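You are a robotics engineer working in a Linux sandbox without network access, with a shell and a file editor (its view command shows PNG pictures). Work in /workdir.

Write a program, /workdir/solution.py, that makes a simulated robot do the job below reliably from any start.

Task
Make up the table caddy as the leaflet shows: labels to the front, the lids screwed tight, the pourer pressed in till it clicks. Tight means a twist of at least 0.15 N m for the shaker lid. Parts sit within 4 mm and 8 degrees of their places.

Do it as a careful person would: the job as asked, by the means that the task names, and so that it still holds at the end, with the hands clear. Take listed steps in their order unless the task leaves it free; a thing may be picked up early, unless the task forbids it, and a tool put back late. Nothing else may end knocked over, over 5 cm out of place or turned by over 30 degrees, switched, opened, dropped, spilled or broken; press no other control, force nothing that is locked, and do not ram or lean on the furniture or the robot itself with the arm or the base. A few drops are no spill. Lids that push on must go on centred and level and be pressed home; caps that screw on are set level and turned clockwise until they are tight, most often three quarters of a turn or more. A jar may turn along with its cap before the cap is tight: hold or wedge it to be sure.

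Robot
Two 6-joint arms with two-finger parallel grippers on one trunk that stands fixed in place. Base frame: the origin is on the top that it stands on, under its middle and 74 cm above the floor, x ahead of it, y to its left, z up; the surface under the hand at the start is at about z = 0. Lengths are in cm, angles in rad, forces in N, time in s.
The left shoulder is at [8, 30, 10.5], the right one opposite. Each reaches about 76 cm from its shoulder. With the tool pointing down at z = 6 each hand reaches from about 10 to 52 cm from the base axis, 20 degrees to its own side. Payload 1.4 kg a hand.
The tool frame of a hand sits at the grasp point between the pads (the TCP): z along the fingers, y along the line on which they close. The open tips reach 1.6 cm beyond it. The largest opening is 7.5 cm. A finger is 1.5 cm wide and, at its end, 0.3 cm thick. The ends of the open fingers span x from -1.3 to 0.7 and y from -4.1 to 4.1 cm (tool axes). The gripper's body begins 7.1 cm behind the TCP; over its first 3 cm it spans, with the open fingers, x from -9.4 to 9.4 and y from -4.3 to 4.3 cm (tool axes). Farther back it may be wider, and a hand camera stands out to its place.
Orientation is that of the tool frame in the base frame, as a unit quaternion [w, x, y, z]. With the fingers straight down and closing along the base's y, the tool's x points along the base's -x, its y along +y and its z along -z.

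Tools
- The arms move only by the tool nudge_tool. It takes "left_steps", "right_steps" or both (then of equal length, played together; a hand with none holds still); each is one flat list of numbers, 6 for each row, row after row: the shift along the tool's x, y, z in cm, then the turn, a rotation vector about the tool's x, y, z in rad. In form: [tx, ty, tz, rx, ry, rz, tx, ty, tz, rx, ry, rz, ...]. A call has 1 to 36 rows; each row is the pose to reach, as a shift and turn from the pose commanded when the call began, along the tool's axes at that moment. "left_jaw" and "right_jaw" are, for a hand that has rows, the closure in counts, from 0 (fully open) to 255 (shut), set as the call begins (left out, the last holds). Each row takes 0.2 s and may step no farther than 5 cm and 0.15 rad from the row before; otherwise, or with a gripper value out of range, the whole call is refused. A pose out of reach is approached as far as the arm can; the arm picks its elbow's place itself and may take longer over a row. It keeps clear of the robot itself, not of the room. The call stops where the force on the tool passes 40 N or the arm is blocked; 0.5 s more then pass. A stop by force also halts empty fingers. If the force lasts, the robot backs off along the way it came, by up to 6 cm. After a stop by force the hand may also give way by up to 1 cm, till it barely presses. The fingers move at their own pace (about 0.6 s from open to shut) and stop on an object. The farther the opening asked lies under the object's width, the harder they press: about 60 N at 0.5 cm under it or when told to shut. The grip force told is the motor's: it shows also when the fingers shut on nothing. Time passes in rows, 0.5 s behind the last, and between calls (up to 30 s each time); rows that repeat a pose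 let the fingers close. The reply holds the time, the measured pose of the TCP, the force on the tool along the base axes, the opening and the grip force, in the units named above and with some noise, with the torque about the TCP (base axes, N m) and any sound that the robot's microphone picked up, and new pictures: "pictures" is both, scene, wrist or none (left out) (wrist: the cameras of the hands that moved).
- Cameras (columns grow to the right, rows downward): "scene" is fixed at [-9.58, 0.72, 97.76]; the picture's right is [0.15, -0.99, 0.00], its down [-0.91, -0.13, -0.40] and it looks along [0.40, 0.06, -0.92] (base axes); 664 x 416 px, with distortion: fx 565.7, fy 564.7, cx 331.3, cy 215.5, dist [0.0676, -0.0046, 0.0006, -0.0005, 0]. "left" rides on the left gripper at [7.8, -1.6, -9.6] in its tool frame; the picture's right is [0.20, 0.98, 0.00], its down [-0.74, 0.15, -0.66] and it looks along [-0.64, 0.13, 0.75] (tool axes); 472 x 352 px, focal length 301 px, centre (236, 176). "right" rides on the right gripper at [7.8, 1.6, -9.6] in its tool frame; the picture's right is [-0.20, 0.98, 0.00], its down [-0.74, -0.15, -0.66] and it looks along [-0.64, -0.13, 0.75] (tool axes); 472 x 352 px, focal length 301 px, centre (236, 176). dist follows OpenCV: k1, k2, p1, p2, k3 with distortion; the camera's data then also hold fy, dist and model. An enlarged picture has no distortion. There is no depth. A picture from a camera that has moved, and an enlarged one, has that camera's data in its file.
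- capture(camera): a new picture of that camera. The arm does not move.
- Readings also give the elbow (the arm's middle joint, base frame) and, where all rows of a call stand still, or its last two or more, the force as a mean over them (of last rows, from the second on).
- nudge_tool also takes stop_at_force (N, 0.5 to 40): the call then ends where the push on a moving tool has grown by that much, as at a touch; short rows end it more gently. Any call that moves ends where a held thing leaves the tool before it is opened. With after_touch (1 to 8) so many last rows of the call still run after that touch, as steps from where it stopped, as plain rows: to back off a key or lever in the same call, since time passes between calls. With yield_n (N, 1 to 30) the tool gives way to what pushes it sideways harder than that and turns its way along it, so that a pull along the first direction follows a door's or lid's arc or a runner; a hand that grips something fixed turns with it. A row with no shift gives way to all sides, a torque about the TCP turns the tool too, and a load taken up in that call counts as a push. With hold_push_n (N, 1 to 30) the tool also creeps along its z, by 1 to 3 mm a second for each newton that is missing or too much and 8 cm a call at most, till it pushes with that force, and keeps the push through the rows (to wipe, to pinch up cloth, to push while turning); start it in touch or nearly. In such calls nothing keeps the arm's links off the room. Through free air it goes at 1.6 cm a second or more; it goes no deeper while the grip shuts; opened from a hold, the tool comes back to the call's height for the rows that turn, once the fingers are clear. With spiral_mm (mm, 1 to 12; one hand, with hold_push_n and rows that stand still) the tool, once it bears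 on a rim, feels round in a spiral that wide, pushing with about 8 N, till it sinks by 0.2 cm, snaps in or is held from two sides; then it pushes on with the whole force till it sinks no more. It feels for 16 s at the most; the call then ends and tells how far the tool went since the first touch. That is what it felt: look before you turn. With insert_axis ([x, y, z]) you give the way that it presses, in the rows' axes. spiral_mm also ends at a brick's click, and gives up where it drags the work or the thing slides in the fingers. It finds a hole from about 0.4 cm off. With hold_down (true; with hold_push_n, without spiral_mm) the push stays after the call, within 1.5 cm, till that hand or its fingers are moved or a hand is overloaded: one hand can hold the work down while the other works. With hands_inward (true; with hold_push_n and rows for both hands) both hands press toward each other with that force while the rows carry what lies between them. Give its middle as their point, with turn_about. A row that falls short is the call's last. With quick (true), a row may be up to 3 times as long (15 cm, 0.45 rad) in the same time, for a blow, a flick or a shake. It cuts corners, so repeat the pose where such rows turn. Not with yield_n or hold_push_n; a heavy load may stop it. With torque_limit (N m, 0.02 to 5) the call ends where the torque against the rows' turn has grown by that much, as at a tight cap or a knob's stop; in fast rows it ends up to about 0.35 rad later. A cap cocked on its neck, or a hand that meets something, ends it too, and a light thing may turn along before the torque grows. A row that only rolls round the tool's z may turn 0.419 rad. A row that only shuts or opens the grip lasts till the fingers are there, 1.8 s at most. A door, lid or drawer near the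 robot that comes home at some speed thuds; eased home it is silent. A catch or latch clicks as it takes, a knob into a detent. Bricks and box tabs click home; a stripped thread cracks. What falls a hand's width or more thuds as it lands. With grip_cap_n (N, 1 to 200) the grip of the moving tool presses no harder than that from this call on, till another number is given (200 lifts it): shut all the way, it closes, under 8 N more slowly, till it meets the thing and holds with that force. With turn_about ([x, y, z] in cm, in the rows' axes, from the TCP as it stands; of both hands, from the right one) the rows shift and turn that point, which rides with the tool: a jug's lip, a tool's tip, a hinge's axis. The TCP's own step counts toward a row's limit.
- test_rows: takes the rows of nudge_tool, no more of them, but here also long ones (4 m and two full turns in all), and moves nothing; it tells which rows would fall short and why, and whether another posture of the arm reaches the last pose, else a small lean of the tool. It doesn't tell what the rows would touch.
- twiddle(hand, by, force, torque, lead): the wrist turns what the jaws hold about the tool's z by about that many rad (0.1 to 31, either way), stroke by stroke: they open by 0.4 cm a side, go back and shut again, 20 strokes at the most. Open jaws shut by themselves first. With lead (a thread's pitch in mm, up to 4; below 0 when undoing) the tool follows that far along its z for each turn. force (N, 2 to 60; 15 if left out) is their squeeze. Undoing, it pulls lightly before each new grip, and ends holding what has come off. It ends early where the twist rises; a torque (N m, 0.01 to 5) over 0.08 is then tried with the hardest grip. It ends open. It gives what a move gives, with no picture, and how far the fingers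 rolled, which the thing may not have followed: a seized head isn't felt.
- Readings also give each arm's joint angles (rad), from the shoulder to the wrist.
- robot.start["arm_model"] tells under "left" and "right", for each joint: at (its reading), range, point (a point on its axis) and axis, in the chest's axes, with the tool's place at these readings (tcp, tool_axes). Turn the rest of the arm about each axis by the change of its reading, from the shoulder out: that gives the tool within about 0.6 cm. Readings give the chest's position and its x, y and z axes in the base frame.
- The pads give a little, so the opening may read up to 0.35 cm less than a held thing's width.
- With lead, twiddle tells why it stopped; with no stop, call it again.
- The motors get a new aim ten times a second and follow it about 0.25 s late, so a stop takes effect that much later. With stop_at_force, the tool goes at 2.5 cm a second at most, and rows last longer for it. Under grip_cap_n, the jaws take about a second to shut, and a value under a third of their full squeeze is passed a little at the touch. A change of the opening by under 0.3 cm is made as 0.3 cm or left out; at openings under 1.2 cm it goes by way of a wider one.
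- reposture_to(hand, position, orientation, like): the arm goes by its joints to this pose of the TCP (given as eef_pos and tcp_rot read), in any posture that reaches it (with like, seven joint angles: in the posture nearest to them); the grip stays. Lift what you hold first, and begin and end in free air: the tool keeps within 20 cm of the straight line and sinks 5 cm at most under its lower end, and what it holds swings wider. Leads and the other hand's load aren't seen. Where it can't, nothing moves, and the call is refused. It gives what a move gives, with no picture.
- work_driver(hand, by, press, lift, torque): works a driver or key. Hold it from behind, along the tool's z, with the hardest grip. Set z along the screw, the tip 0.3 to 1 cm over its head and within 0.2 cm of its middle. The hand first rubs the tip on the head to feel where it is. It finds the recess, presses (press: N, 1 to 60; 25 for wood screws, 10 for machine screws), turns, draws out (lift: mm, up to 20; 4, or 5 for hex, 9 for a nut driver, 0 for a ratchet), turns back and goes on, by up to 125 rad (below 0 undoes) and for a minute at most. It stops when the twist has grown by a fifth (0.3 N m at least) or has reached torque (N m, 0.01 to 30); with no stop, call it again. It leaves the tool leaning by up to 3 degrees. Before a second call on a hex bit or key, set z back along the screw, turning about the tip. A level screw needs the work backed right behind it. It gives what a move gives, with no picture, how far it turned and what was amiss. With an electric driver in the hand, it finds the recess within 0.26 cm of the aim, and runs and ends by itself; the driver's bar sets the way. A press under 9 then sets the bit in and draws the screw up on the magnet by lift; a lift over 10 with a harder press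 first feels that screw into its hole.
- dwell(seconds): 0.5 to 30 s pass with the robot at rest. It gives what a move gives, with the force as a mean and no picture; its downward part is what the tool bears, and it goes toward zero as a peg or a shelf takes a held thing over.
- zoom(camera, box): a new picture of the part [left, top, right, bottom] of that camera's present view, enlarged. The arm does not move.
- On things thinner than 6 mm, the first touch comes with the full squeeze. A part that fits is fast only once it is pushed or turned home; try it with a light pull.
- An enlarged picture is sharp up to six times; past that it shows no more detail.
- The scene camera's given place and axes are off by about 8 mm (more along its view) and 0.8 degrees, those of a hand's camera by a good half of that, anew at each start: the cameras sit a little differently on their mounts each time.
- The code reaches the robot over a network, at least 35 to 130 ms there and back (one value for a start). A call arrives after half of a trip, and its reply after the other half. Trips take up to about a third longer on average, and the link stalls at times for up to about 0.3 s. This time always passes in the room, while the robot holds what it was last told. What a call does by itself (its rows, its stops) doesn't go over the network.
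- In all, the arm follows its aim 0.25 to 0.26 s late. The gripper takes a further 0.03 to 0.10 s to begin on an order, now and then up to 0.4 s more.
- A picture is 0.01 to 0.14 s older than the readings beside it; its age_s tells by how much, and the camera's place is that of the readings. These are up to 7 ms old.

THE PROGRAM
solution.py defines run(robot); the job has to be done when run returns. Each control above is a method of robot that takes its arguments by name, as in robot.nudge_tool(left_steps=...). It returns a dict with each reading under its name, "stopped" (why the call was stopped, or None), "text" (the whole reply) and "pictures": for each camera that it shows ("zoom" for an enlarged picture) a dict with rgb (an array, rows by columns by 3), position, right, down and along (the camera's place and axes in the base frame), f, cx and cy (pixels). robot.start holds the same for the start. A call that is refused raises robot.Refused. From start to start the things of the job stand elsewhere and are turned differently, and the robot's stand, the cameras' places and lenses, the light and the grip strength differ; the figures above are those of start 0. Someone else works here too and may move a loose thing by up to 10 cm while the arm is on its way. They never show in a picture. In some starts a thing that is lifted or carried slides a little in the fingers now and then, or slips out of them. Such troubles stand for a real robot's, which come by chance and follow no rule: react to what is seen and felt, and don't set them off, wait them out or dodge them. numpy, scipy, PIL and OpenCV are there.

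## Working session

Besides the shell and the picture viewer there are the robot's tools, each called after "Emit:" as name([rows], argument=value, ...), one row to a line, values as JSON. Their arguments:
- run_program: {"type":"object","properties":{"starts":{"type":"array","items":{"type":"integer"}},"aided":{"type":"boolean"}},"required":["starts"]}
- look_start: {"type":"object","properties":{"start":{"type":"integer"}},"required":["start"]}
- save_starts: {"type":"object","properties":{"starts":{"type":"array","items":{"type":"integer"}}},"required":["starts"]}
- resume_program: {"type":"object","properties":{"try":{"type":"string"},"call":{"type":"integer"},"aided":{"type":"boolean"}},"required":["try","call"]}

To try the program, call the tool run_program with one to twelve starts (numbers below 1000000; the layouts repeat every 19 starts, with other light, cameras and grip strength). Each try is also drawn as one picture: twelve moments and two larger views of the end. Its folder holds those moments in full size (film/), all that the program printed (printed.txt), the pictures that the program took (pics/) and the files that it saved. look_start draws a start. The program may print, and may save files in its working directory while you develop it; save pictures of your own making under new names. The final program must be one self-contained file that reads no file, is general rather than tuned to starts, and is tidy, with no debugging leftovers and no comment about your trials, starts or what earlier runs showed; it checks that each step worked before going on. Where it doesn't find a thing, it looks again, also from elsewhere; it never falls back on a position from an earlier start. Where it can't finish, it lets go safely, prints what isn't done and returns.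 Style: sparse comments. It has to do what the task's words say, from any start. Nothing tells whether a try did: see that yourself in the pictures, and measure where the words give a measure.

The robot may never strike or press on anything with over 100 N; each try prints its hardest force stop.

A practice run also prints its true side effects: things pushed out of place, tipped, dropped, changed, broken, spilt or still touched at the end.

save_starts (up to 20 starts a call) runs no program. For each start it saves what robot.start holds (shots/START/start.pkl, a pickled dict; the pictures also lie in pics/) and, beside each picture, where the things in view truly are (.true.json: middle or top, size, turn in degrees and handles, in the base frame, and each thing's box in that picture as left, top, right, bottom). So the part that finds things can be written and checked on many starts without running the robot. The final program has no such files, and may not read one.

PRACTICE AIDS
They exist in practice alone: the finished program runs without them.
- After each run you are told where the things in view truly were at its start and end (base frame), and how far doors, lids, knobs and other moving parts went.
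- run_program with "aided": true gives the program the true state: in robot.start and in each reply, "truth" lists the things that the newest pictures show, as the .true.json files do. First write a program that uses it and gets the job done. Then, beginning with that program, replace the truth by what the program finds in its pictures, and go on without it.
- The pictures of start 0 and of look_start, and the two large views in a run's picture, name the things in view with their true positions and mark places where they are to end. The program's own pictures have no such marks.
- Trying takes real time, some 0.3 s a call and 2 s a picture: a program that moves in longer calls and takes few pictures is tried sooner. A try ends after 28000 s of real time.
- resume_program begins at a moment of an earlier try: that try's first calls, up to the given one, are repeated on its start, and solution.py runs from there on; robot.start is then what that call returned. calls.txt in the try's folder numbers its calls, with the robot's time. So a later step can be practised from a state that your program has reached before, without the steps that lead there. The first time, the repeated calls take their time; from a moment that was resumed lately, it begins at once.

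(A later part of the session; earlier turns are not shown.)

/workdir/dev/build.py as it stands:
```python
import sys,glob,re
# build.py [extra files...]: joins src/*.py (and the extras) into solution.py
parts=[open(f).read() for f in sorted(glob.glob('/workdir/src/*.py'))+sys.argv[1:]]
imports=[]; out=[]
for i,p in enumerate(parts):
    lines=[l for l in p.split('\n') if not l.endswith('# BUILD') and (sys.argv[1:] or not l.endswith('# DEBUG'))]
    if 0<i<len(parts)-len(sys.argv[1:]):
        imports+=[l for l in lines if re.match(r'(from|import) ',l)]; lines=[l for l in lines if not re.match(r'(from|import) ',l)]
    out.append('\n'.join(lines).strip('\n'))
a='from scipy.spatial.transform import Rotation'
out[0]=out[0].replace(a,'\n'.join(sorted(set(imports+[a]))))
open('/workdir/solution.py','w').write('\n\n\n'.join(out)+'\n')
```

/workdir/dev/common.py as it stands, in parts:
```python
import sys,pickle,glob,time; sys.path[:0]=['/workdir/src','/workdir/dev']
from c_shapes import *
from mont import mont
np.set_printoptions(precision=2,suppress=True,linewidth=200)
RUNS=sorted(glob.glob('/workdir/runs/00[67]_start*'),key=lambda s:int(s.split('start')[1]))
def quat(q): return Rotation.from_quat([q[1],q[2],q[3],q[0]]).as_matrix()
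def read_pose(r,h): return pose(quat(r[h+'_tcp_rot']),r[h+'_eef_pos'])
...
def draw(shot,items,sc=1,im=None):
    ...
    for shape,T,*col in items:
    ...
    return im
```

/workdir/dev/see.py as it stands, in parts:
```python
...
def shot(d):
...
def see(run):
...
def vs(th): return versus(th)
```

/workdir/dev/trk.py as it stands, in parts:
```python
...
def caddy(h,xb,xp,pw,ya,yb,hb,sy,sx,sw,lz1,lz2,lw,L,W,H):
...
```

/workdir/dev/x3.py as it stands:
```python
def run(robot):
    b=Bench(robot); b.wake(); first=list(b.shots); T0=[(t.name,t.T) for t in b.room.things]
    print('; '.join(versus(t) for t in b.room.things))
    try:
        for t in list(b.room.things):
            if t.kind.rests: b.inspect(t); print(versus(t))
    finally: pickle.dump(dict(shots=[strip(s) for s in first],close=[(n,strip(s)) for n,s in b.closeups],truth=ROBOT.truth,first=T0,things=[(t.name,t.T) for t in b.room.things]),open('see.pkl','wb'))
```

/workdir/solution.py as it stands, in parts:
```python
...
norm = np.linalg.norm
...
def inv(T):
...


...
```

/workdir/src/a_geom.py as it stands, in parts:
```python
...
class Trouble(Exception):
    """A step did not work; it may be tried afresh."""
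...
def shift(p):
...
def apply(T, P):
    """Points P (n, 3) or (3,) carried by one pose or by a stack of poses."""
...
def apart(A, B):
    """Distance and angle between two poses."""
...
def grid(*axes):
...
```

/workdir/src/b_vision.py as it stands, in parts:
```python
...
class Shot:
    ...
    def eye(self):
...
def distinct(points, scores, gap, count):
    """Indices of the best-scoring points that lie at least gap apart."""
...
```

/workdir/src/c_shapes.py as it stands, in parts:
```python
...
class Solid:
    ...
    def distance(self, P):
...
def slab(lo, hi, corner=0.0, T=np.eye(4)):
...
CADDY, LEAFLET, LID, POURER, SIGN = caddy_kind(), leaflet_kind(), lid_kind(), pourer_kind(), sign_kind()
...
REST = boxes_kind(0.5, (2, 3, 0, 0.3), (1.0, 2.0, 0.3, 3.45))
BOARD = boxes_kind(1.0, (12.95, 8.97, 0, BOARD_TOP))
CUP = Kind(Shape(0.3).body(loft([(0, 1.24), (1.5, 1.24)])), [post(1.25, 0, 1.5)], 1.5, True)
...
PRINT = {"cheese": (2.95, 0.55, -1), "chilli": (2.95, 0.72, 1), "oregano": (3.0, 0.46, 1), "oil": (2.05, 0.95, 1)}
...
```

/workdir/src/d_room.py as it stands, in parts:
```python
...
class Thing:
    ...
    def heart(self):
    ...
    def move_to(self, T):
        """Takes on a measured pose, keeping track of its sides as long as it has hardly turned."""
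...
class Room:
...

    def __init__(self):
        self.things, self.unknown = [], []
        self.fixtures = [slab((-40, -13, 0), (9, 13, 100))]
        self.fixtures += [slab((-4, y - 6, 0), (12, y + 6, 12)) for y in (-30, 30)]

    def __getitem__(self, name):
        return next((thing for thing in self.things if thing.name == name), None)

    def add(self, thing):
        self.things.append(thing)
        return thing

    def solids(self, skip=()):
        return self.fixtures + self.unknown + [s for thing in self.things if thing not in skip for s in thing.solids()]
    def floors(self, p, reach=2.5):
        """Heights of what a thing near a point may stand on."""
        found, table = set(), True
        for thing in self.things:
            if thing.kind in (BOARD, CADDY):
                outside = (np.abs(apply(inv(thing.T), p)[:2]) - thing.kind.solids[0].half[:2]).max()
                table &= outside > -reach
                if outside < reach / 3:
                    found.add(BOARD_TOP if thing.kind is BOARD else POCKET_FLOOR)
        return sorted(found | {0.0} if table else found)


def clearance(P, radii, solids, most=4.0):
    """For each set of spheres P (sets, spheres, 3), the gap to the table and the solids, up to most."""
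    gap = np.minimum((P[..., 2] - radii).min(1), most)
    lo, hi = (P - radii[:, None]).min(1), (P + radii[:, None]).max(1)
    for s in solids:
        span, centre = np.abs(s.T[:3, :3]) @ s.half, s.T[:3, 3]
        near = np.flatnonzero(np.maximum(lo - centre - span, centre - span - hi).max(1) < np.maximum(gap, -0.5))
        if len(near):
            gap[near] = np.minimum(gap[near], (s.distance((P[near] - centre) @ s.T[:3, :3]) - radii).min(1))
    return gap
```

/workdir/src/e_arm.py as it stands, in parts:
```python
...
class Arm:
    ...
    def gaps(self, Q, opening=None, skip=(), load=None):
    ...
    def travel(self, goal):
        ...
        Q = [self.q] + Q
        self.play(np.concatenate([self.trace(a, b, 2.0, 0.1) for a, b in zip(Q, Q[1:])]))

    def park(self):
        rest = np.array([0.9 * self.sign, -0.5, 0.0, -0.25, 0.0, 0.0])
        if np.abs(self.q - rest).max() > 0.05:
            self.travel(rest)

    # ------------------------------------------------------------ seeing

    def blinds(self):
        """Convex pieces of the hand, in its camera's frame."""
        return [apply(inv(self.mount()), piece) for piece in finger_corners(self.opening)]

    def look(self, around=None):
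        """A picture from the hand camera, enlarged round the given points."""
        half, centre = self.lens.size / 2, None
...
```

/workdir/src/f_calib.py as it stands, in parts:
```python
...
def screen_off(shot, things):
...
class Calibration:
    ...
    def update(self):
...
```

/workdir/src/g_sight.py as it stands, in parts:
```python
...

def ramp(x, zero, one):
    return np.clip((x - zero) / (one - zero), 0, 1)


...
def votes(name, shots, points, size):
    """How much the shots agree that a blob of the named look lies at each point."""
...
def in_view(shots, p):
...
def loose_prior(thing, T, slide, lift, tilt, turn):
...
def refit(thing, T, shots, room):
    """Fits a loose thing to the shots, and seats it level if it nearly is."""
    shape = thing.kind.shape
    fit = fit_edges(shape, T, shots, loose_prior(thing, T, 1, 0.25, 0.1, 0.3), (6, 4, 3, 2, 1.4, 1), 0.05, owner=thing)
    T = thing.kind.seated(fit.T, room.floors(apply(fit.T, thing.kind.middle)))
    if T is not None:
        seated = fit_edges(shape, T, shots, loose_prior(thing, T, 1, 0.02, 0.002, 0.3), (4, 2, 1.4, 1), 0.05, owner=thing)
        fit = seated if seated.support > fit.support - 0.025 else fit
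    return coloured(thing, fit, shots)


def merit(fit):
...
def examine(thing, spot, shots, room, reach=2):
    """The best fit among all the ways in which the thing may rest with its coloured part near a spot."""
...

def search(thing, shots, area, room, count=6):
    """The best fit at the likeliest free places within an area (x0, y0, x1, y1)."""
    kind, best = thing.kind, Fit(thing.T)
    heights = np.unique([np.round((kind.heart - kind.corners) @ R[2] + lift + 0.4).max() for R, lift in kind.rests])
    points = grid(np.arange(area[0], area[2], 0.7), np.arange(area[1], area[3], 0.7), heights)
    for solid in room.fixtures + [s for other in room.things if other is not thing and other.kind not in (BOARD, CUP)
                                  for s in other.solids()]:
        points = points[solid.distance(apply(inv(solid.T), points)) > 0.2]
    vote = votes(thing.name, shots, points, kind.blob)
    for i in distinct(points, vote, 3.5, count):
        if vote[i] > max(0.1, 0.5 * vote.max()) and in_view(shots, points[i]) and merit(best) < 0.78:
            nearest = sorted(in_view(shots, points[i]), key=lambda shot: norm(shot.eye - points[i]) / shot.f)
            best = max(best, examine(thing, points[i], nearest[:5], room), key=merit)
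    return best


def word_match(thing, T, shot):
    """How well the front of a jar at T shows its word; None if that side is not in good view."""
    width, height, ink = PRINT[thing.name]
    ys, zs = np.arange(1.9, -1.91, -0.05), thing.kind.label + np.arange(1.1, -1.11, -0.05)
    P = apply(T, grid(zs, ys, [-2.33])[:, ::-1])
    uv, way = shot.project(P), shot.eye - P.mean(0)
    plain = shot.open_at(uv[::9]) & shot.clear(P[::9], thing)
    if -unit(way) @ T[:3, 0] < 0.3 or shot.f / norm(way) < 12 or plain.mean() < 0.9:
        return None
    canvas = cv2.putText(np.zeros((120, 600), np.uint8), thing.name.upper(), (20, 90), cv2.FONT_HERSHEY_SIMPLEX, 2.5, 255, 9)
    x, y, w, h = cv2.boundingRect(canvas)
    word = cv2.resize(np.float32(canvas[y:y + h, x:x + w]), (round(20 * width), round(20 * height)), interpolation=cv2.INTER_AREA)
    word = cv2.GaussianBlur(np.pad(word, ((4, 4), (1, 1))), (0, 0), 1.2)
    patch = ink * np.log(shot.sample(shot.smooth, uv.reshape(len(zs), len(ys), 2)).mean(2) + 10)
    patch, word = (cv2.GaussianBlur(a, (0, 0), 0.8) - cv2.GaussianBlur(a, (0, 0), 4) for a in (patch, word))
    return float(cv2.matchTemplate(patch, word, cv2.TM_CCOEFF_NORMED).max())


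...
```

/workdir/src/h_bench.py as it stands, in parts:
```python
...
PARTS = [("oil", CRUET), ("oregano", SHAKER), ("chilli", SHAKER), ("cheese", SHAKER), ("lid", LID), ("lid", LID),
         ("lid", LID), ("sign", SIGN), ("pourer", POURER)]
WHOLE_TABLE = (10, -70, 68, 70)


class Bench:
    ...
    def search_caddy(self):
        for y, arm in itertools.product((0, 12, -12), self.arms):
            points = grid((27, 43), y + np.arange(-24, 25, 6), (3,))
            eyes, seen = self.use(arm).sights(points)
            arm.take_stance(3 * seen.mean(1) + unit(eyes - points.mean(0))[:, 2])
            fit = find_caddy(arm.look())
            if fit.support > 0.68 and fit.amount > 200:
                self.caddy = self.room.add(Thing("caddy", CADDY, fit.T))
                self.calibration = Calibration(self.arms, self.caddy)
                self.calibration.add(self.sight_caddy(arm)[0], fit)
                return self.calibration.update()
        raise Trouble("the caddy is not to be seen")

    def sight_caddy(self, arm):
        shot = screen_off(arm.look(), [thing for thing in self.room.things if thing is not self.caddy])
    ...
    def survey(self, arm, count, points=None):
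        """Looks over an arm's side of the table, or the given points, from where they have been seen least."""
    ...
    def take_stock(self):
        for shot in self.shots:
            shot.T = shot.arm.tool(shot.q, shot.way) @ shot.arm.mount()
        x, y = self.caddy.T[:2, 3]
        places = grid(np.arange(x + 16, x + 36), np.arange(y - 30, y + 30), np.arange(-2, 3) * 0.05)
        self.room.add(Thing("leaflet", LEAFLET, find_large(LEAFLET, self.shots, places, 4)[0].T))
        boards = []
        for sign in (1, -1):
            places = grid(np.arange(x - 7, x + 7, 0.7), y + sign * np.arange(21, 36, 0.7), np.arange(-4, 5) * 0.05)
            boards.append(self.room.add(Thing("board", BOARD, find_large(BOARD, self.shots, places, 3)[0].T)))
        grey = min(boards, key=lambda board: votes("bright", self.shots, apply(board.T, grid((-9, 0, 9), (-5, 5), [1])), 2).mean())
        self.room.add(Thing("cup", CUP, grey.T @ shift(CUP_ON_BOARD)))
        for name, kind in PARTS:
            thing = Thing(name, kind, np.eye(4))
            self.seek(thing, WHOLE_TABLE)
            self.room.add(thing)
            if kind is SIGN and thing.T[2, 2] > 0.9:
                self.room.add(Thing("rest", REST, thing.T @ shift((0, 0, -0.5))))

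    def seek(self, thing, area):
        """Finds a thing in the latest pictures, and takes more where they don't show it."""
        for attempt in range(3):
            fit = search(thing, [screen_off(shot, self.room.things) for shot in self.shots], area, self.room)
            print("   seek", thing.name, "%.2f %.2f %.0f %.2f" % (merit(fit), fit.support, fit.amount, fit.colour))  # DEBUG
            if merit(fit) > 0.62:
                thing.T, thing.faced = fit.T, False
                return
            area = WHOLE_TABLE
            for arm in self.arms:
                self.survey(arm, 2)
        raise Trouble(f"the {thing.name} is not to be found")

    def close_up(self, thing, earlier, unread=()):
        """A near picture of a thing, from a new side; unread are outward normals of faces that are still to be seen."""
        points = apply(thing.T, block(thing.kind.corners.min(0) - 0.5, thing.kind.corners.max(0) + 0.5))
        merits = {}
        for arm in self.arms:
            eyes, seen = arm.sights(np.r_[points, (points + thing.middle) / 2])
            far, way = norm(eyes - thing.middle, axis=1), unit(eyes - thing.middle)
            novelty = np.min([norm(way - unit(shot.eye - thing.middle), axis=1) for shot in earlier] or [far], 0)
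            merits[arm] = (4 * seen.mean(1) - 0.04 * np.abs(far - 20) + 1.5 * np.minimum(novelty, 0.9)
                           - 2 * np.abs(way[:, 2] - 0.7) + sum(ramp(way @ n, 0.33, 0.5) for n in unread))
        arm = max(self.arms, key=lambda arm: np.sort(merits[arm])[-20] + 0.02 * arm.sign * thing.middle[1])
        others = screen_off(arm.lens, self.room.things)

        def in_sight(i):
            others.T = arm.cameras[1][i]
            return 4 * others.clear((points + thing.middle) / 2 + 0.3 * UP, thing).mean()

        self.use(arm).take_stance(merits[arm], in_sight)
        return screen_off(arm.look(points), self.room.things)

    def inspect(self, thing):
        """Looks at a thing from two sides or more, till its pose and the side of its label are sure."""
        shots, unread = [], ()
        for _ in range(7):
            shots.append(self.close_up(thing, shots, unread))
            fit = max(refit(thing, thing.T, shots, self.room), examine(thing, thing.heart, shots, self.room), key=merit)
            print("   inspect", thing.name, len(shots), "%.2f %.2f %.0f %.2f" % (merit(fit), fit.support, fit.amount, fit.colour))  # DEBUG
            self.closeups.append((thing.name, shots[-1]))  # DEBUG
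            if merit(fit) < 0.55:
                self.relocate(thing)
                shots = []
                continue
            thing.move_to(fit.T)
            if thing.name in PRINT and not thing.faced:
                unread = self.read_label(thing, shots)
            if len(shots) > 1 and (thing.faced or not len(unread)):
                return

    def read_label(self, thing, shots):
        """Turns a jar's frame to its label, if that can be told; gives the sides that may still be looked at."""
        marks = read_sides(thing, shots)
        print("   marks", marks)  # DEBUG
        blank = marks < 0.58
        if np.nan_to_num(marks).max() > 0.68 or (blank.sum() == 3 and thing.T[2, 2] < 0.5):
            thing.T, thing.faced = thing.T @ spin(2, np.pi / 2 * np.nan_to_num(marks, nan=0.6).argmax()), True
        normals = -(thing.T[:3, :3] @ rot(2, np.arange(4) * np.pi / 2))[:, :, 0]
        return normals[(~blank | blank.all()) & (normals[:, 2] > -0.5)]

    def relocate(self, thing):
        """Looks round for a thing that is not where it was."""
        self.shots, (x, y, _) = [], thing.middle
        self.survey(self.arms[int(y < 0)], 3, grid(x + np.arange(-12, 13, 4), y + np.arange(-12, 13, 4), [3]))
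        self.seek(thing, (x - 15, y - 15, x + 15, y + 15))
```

View /workdir/v/a.png

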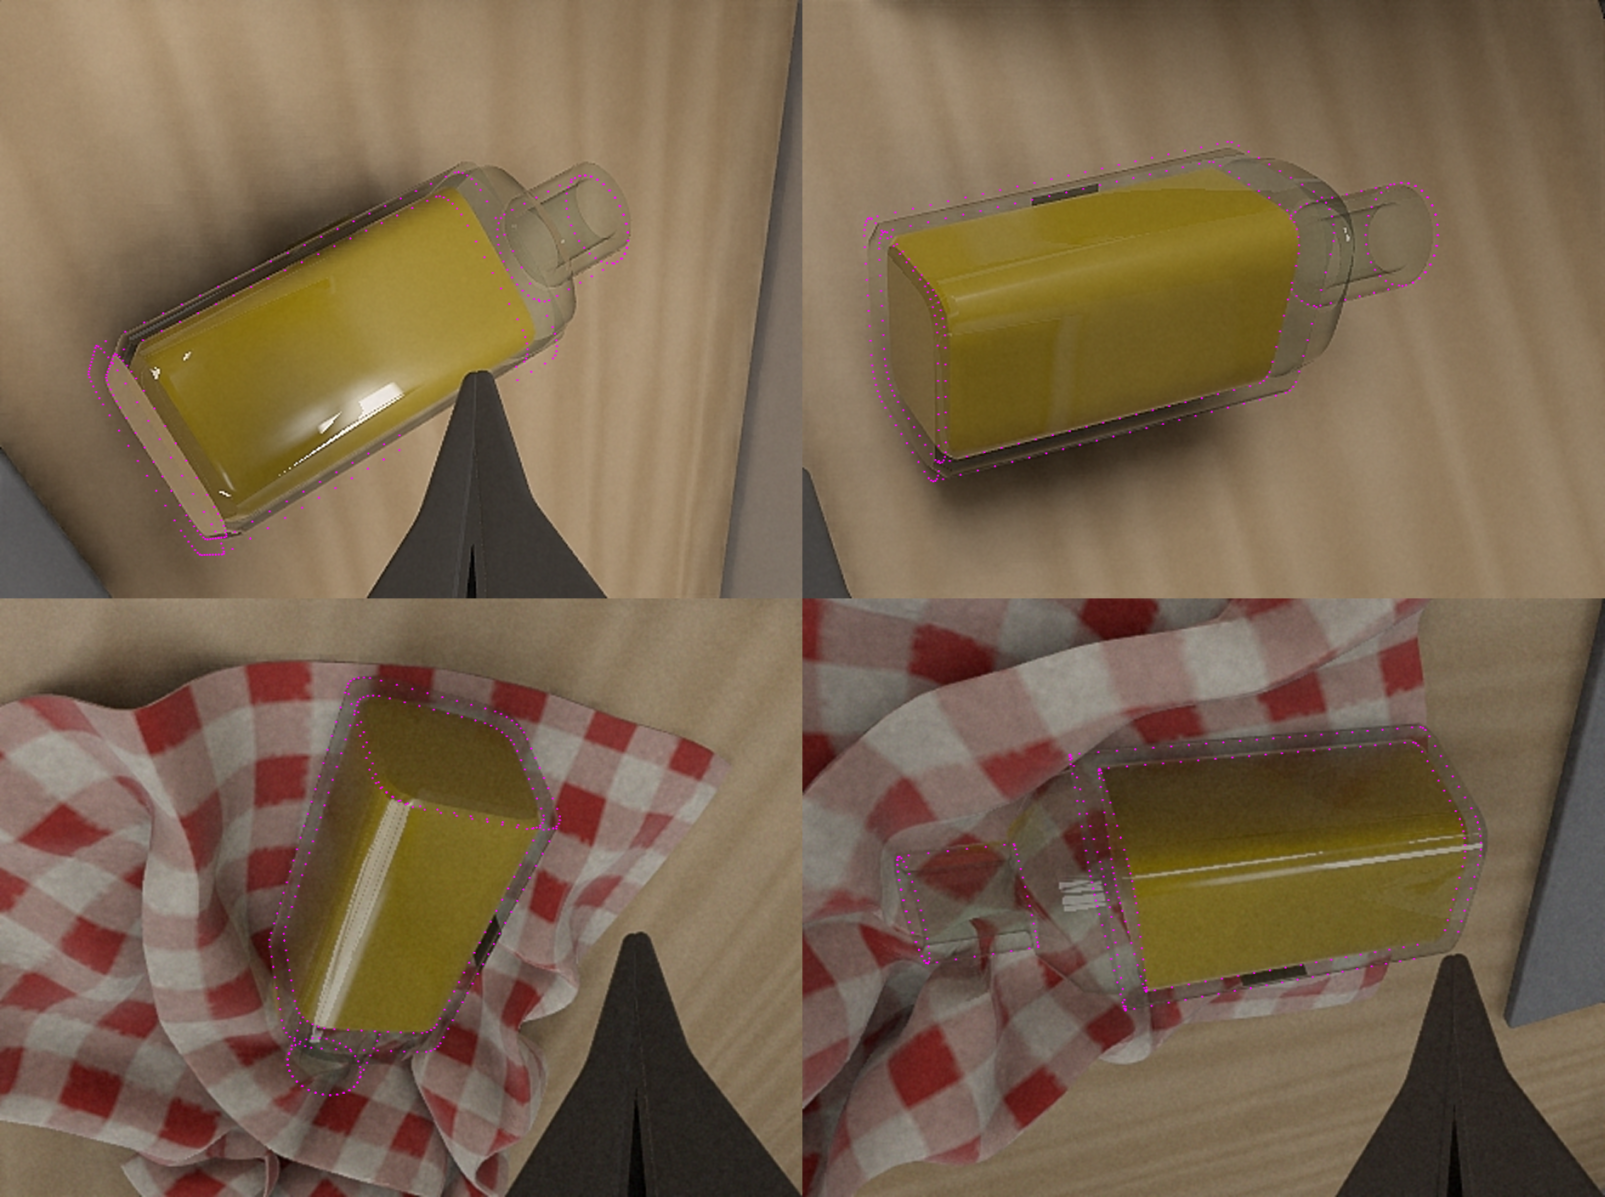

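```bash
cd /workdir && export OMP_NUM_THREADS=1 OPENBLAS_NUM_THREADS=1 && python - <<'E'
p='/workdir/src/d_room.py'; s=open(p).read()
a=s.index("    def __init__(self):"); b=s.index("    def __getitem__")
s=s[:a]+'''    def __init__(self):
        self.things, self.unknown = [], []
        self.fence(74, 52, -58)

    def fence(self, back, left, right):
        """Sets what the arms keep away from: the robot itself and whatever lies beyond the work area."""
        self.area = (11, right + 3, back - 6, left - 3)
        self.fixtures = [slab((-40, -13, 0), (9, 13, 100)), slab((back, -200, 0), (200, 200, 100)),
                         slab((back - 44, left, 0), (200, 200, 100)), slab((-100, -200, 0), (200, right, 100))]
        self.fixtures += [slab((-4, y - 10, 0), (10, y + 10, 1)) for y in (-30, 30)]
        self.fixtures += [slab((-4, y - 6, 0), (12, y + 6, 12)) for y in (-30, 30)]

'''+s[b:]
s=s.replace('''def clearance(''','''    def gap(self, points, but=None):
        """Distances from points to the nearest fixture or thing, boards apart."""
        solids = [s for thing in self.things if thing is not but and thing.kind not in (BOARD, CUP) for s in thing.solids()]
        return np.min([s.distance(apply(inv(s.T), points)) for s in self.fixtures + solids], 0)


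def clearance(''').replace("else found)\n\n\n    def gap","else found)\n\n    def gap")
open(p,'w').write(s)

p='/workdir/src/e_arm.py'; s=open(p).read()
a=s.index("    def park(self):"); b=s.index("    # ------------------------------------------------------------ seeing")
s=s[:a]+'''    def park(self):
        rests = np.array([[turn * self.sign, -0.55, 0.05, -0.25, 0.0, 0.0] for turn in (0.9, 0.6, 0.3, 0.0)])
        if np.abs(self.q - rests).max(1).min() > 0.05:
            self.travel(rests[np.argmax(self.gaps(rests) > 2.5)])

'''+s[b:]
open(p,'w').write(s)

p='/workdir/src/g_sight.py'; s=open(p).read()
a=s.index("def search("); b=s.index("def word_match")
s=s[:a]+'''def search(thing, shots, area, room):
    """Fits at the likeliest free places within an area (x0, y0, x1, y1), the best first."""
    kind, fits = thing.kind, []
    heights = np.unique([np.round((kind.heart - kind.corners) @ R[2] + lift + 0.4).max() for R, lift in kind.rests])
    points = grid(np.arange(area[0], area[2], 0.7), np.arange(area[1], area[3], 0.7), heights)
    points = points[room.gap(points, thing) > 0.9]
    vote = votes(thing.name, shots, points, kind.blob) - 0.6 * votes(thing.name, shots, points, 3.5 * kind.blob)
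    for i in distinct(points, vote, 3.5, 4 if thing.name in PRINT else 10):
        nearest = sorted(in_view(shots, points[i]), key=lambda shot: norm(shot.eye - points[i]) / shot.f)
        if vote[i] > max(0.06, 0.4 * vote.max()) and nearest and all(merit(fit) < SURE for fit in fits):
            fit = examine(thing, points[i], nearest[:5], room)
            if room.gap(apply(fit.T, kind.heart[None]), thing) > 0.5:
                fits.append(fit)
    return sorted(fits, key=merit, reverse=True)


'''+s[b:]
s=s.replace("def ramp(","SURE, LIKELY = 0.76, 0.6\n\n\ndef ramp(",1)
s=s.replace("loose_prior(thing, T, 1, 0.02, 0.002, 0.3)","loose_prior(thing, T, 1, 0.08, 0.001, 0.3)").replace("seated.support > fit.support - 0.025","seated.support > fit.support - 0.03")
s=s.replace("(6, 4, 3, 2, 1.4, 1), 0.05,","(6, 4, 3, 2, 1.4, 1), 0.08,").replace("(4, 2, 1.4, 1), 0.05,","(6, 3, 2, 1.4, 1), 0.08,")
open(p,'w').write(s)

p='/workdir/src/h_bench.py'; s=open(p).read()
s=s.replace("WHOLE_TABLE = (10, -70, 68, 70)\n","")
s=s.replace("                return self.calibration.update()\n","                self.calibration.update()\n                x, y = self.caddy.T[:2, 3]\n                return self.room.fence(x + 36, y + 63, y - 76)\n")
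a=s.index("        for name, kind in PARTS:"); b=s.index("    def close_up")
s=s[:a]+'''        for name, kind in PARTS:
            thing = Thing(name, kind, np.eye(4))
            self.seek(thing, (11, y - 52, x + 24, y + 52))
            self.room.add(thing)
            if kind is SIGN and thing.T[2, 2] > 0.9:
                self.room.add(Thing("rest", REST, thing.T @ shift((0, 0, -0.5))))

    def seek(self, thing, area):
        """Finds a thing in the latest pictures, and takes more where they don't show it."""
        for _ in range(3):
            fits = search(thing, [screen_off(shot, self.room.things) for shot in self.shots], area, self.room)
            print("   seek", thing.name, *("%.2f %.2f %.0f %.2f %s" % (merit(fit), fit.support, fit.amount, fit.colour, fit.T[:3, 3].round()) for fit in fits[:2]))  # DEBUG
            for fit in fits[:2]:
                thing.T, thing.faced = fit.T, False
                if merit(fit) > SURE or (merit(fit) > 0.5 and self.measure(thing)):
                    return
            area = self.room.area
            for arm in self.arms:
                self.survey(arm, 2)
        raise Trouble(f"the {thing.name} is not to be found")

'''+s[b:]
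a=s.index("    def inspect("); b=s.index("    def read_label")
s=s[:a]+'''    def measure(self, thing, label=False):
        """Looks at a thing from two sides or more, if need be till its label's side is known; tells if it is there."""
        shots, unread = [], ()
        for _ in range(6):
            shots.append(self.close_up(thing, shots, unread))
            fit = max(refit(thing, thing.T, shots, self.room), examine(thing, thing.heart, shots, self.room), key=merit)
            print("   measure", thing.name, len(shots), "%.2f %.2f %.0f %.2f" % (merit(fit), fit.support, fit.amount, fit.colour))  # DEBUG
            self.closeups.append((thing.name, shots[-1]))  # DEBUG
            if fit.colour < 0.3 or merit(fit) < min(0.36 + 0.08 * len(shots), LIKELY):
                return False
            thing.move_to(fit.T)
            if label and not thing.faced:
                unread = self.read_label(thing, shots)
            if len(shots) > 1 and merit(fit) > LIKELY + 0.05 and (thing.faced or not len(unread)):
                break
        return True

    def inspect(self, thing):
        for _ in range(3):
            if self.measure(thing, thing.name in PRINT):
                return
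            self.relocate(thing)
        raise Trouble(f"the {thing.name} cannot be made out")

'''+s[b:]
s=s.replace("(blank.sum() == 3 and thing.T[2, 2] < 0.5)","(blank.sum() == 3 and len(shots) > 2)")
s=s.replace("self.seek(thing, (x - 15, y - 15, x + 15, y + 15))","self.seek(thing, np.clip((x - 15, y - 15, x + 15, y + 15), self.room.area[:2] * 2, self.room.area[2:] * 2))")
open(p,'w').write(s)
E
cat > dev/p7.py <<'E'
from see import *
import see as S
for run in sys.argv[1:]:
    D,room,shots=see(run); x,y=room['caddy'].T[:2,3]; room.fence(x+36,y+63,y-76); room.things=room.things[:5]; shots=shots[:19]
    for name,kind in PARTS:
        th=Thing(name,kind,np.eye(4)); t=time.time(); fits=search(th,[screen_off(s,room.things) for s in shots],(11,y-52,x+24,y+52),room); th.T=fits[0].T; room.add(th)
        print(vs(th),'%.1fs'%(time.time()-t),[round(merit(f),2) for f in fits])
        if kind is SIGN: room.add(Thing("rest", REST, th.T @ shift((0, 0, -0.5))))
E
python dev/p7.py 011_start11 011_start18
```

```text
BAD oil d[-0.38 -0.28 -0.11] t90/90 y0 1.3s [np.float64(0.79)]
oregano d[-0.01 -0.1  -0.13] t0/0 y-0 2.5s [np.float64(0.81)]
chilli d[-0.24  0.05  0.18] t17/16 y-0 1.3s [np.float64(0.81)]
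cheese d[-0.08 -0.05  0.07] t0/0 y-1 2.4s [np.float64(0.81)]
lid d[-0.22 -0.04 -0.  ] t0/0 y0 0.9s [np.float64(0.95)]
lid d[-0.25  0.12 -0.02] t0/0 y0 0.8s [np.float64(0.82)]
lid d[-0.14  0.02 -0.15] t0/0 y0 0.8s [np.float64(0.92)]
BAD sign d[ 0.53 -0.03 -0.25] t0/4 y0 1.7s [np.float64(0.88), np.float64(0.44)]
pourer d[-0.03 -0.06 -0.12] t0/0 y0 1.1s [np.float64(0.87)]
BAD oil d[ 0.43  0.13 -1.01] t89/90 y0 1.6s [np.float64(0.83)]
oregano d[ 0.14 -0.07  0.02] t0/0 y0 1.9s [np.float64(0.79)]
chilli d[-0.13  0.04 -0.07] t16/16 y1 1.4s [np.float64(0.77)]
cheese d[ 0.06 -0.   -0.11] t0/0 y-0 2.5s [np.float64(0.84)]
lid d[-0.19 -0.   -0.17] t3/0 y0 1.0s [np.float64(0.9)]
lid d[-0.08 -0.02 -0.15] t0/0 y0 1.0s [np.float64(0.99)]
lid d[ 0.01 -0.09 -0.16] t0/0 y0 0.7s [np.float64(0.86)]
sign d[ 0.13 -0.08 -0.07] t0/0 y-1 3.2s [np.float64(0.77), np.float64(0.5), np.float64(0.5), np.float64(0.39)]
pourer d[ 0.18 -0.02 -0.19] t90/90 y0 1.4s [np.float64(0.9)]
```

```bash
cd /workdir && python dev/build.py dev/x3.py dev/harness.py
```

```text
(no output)
```

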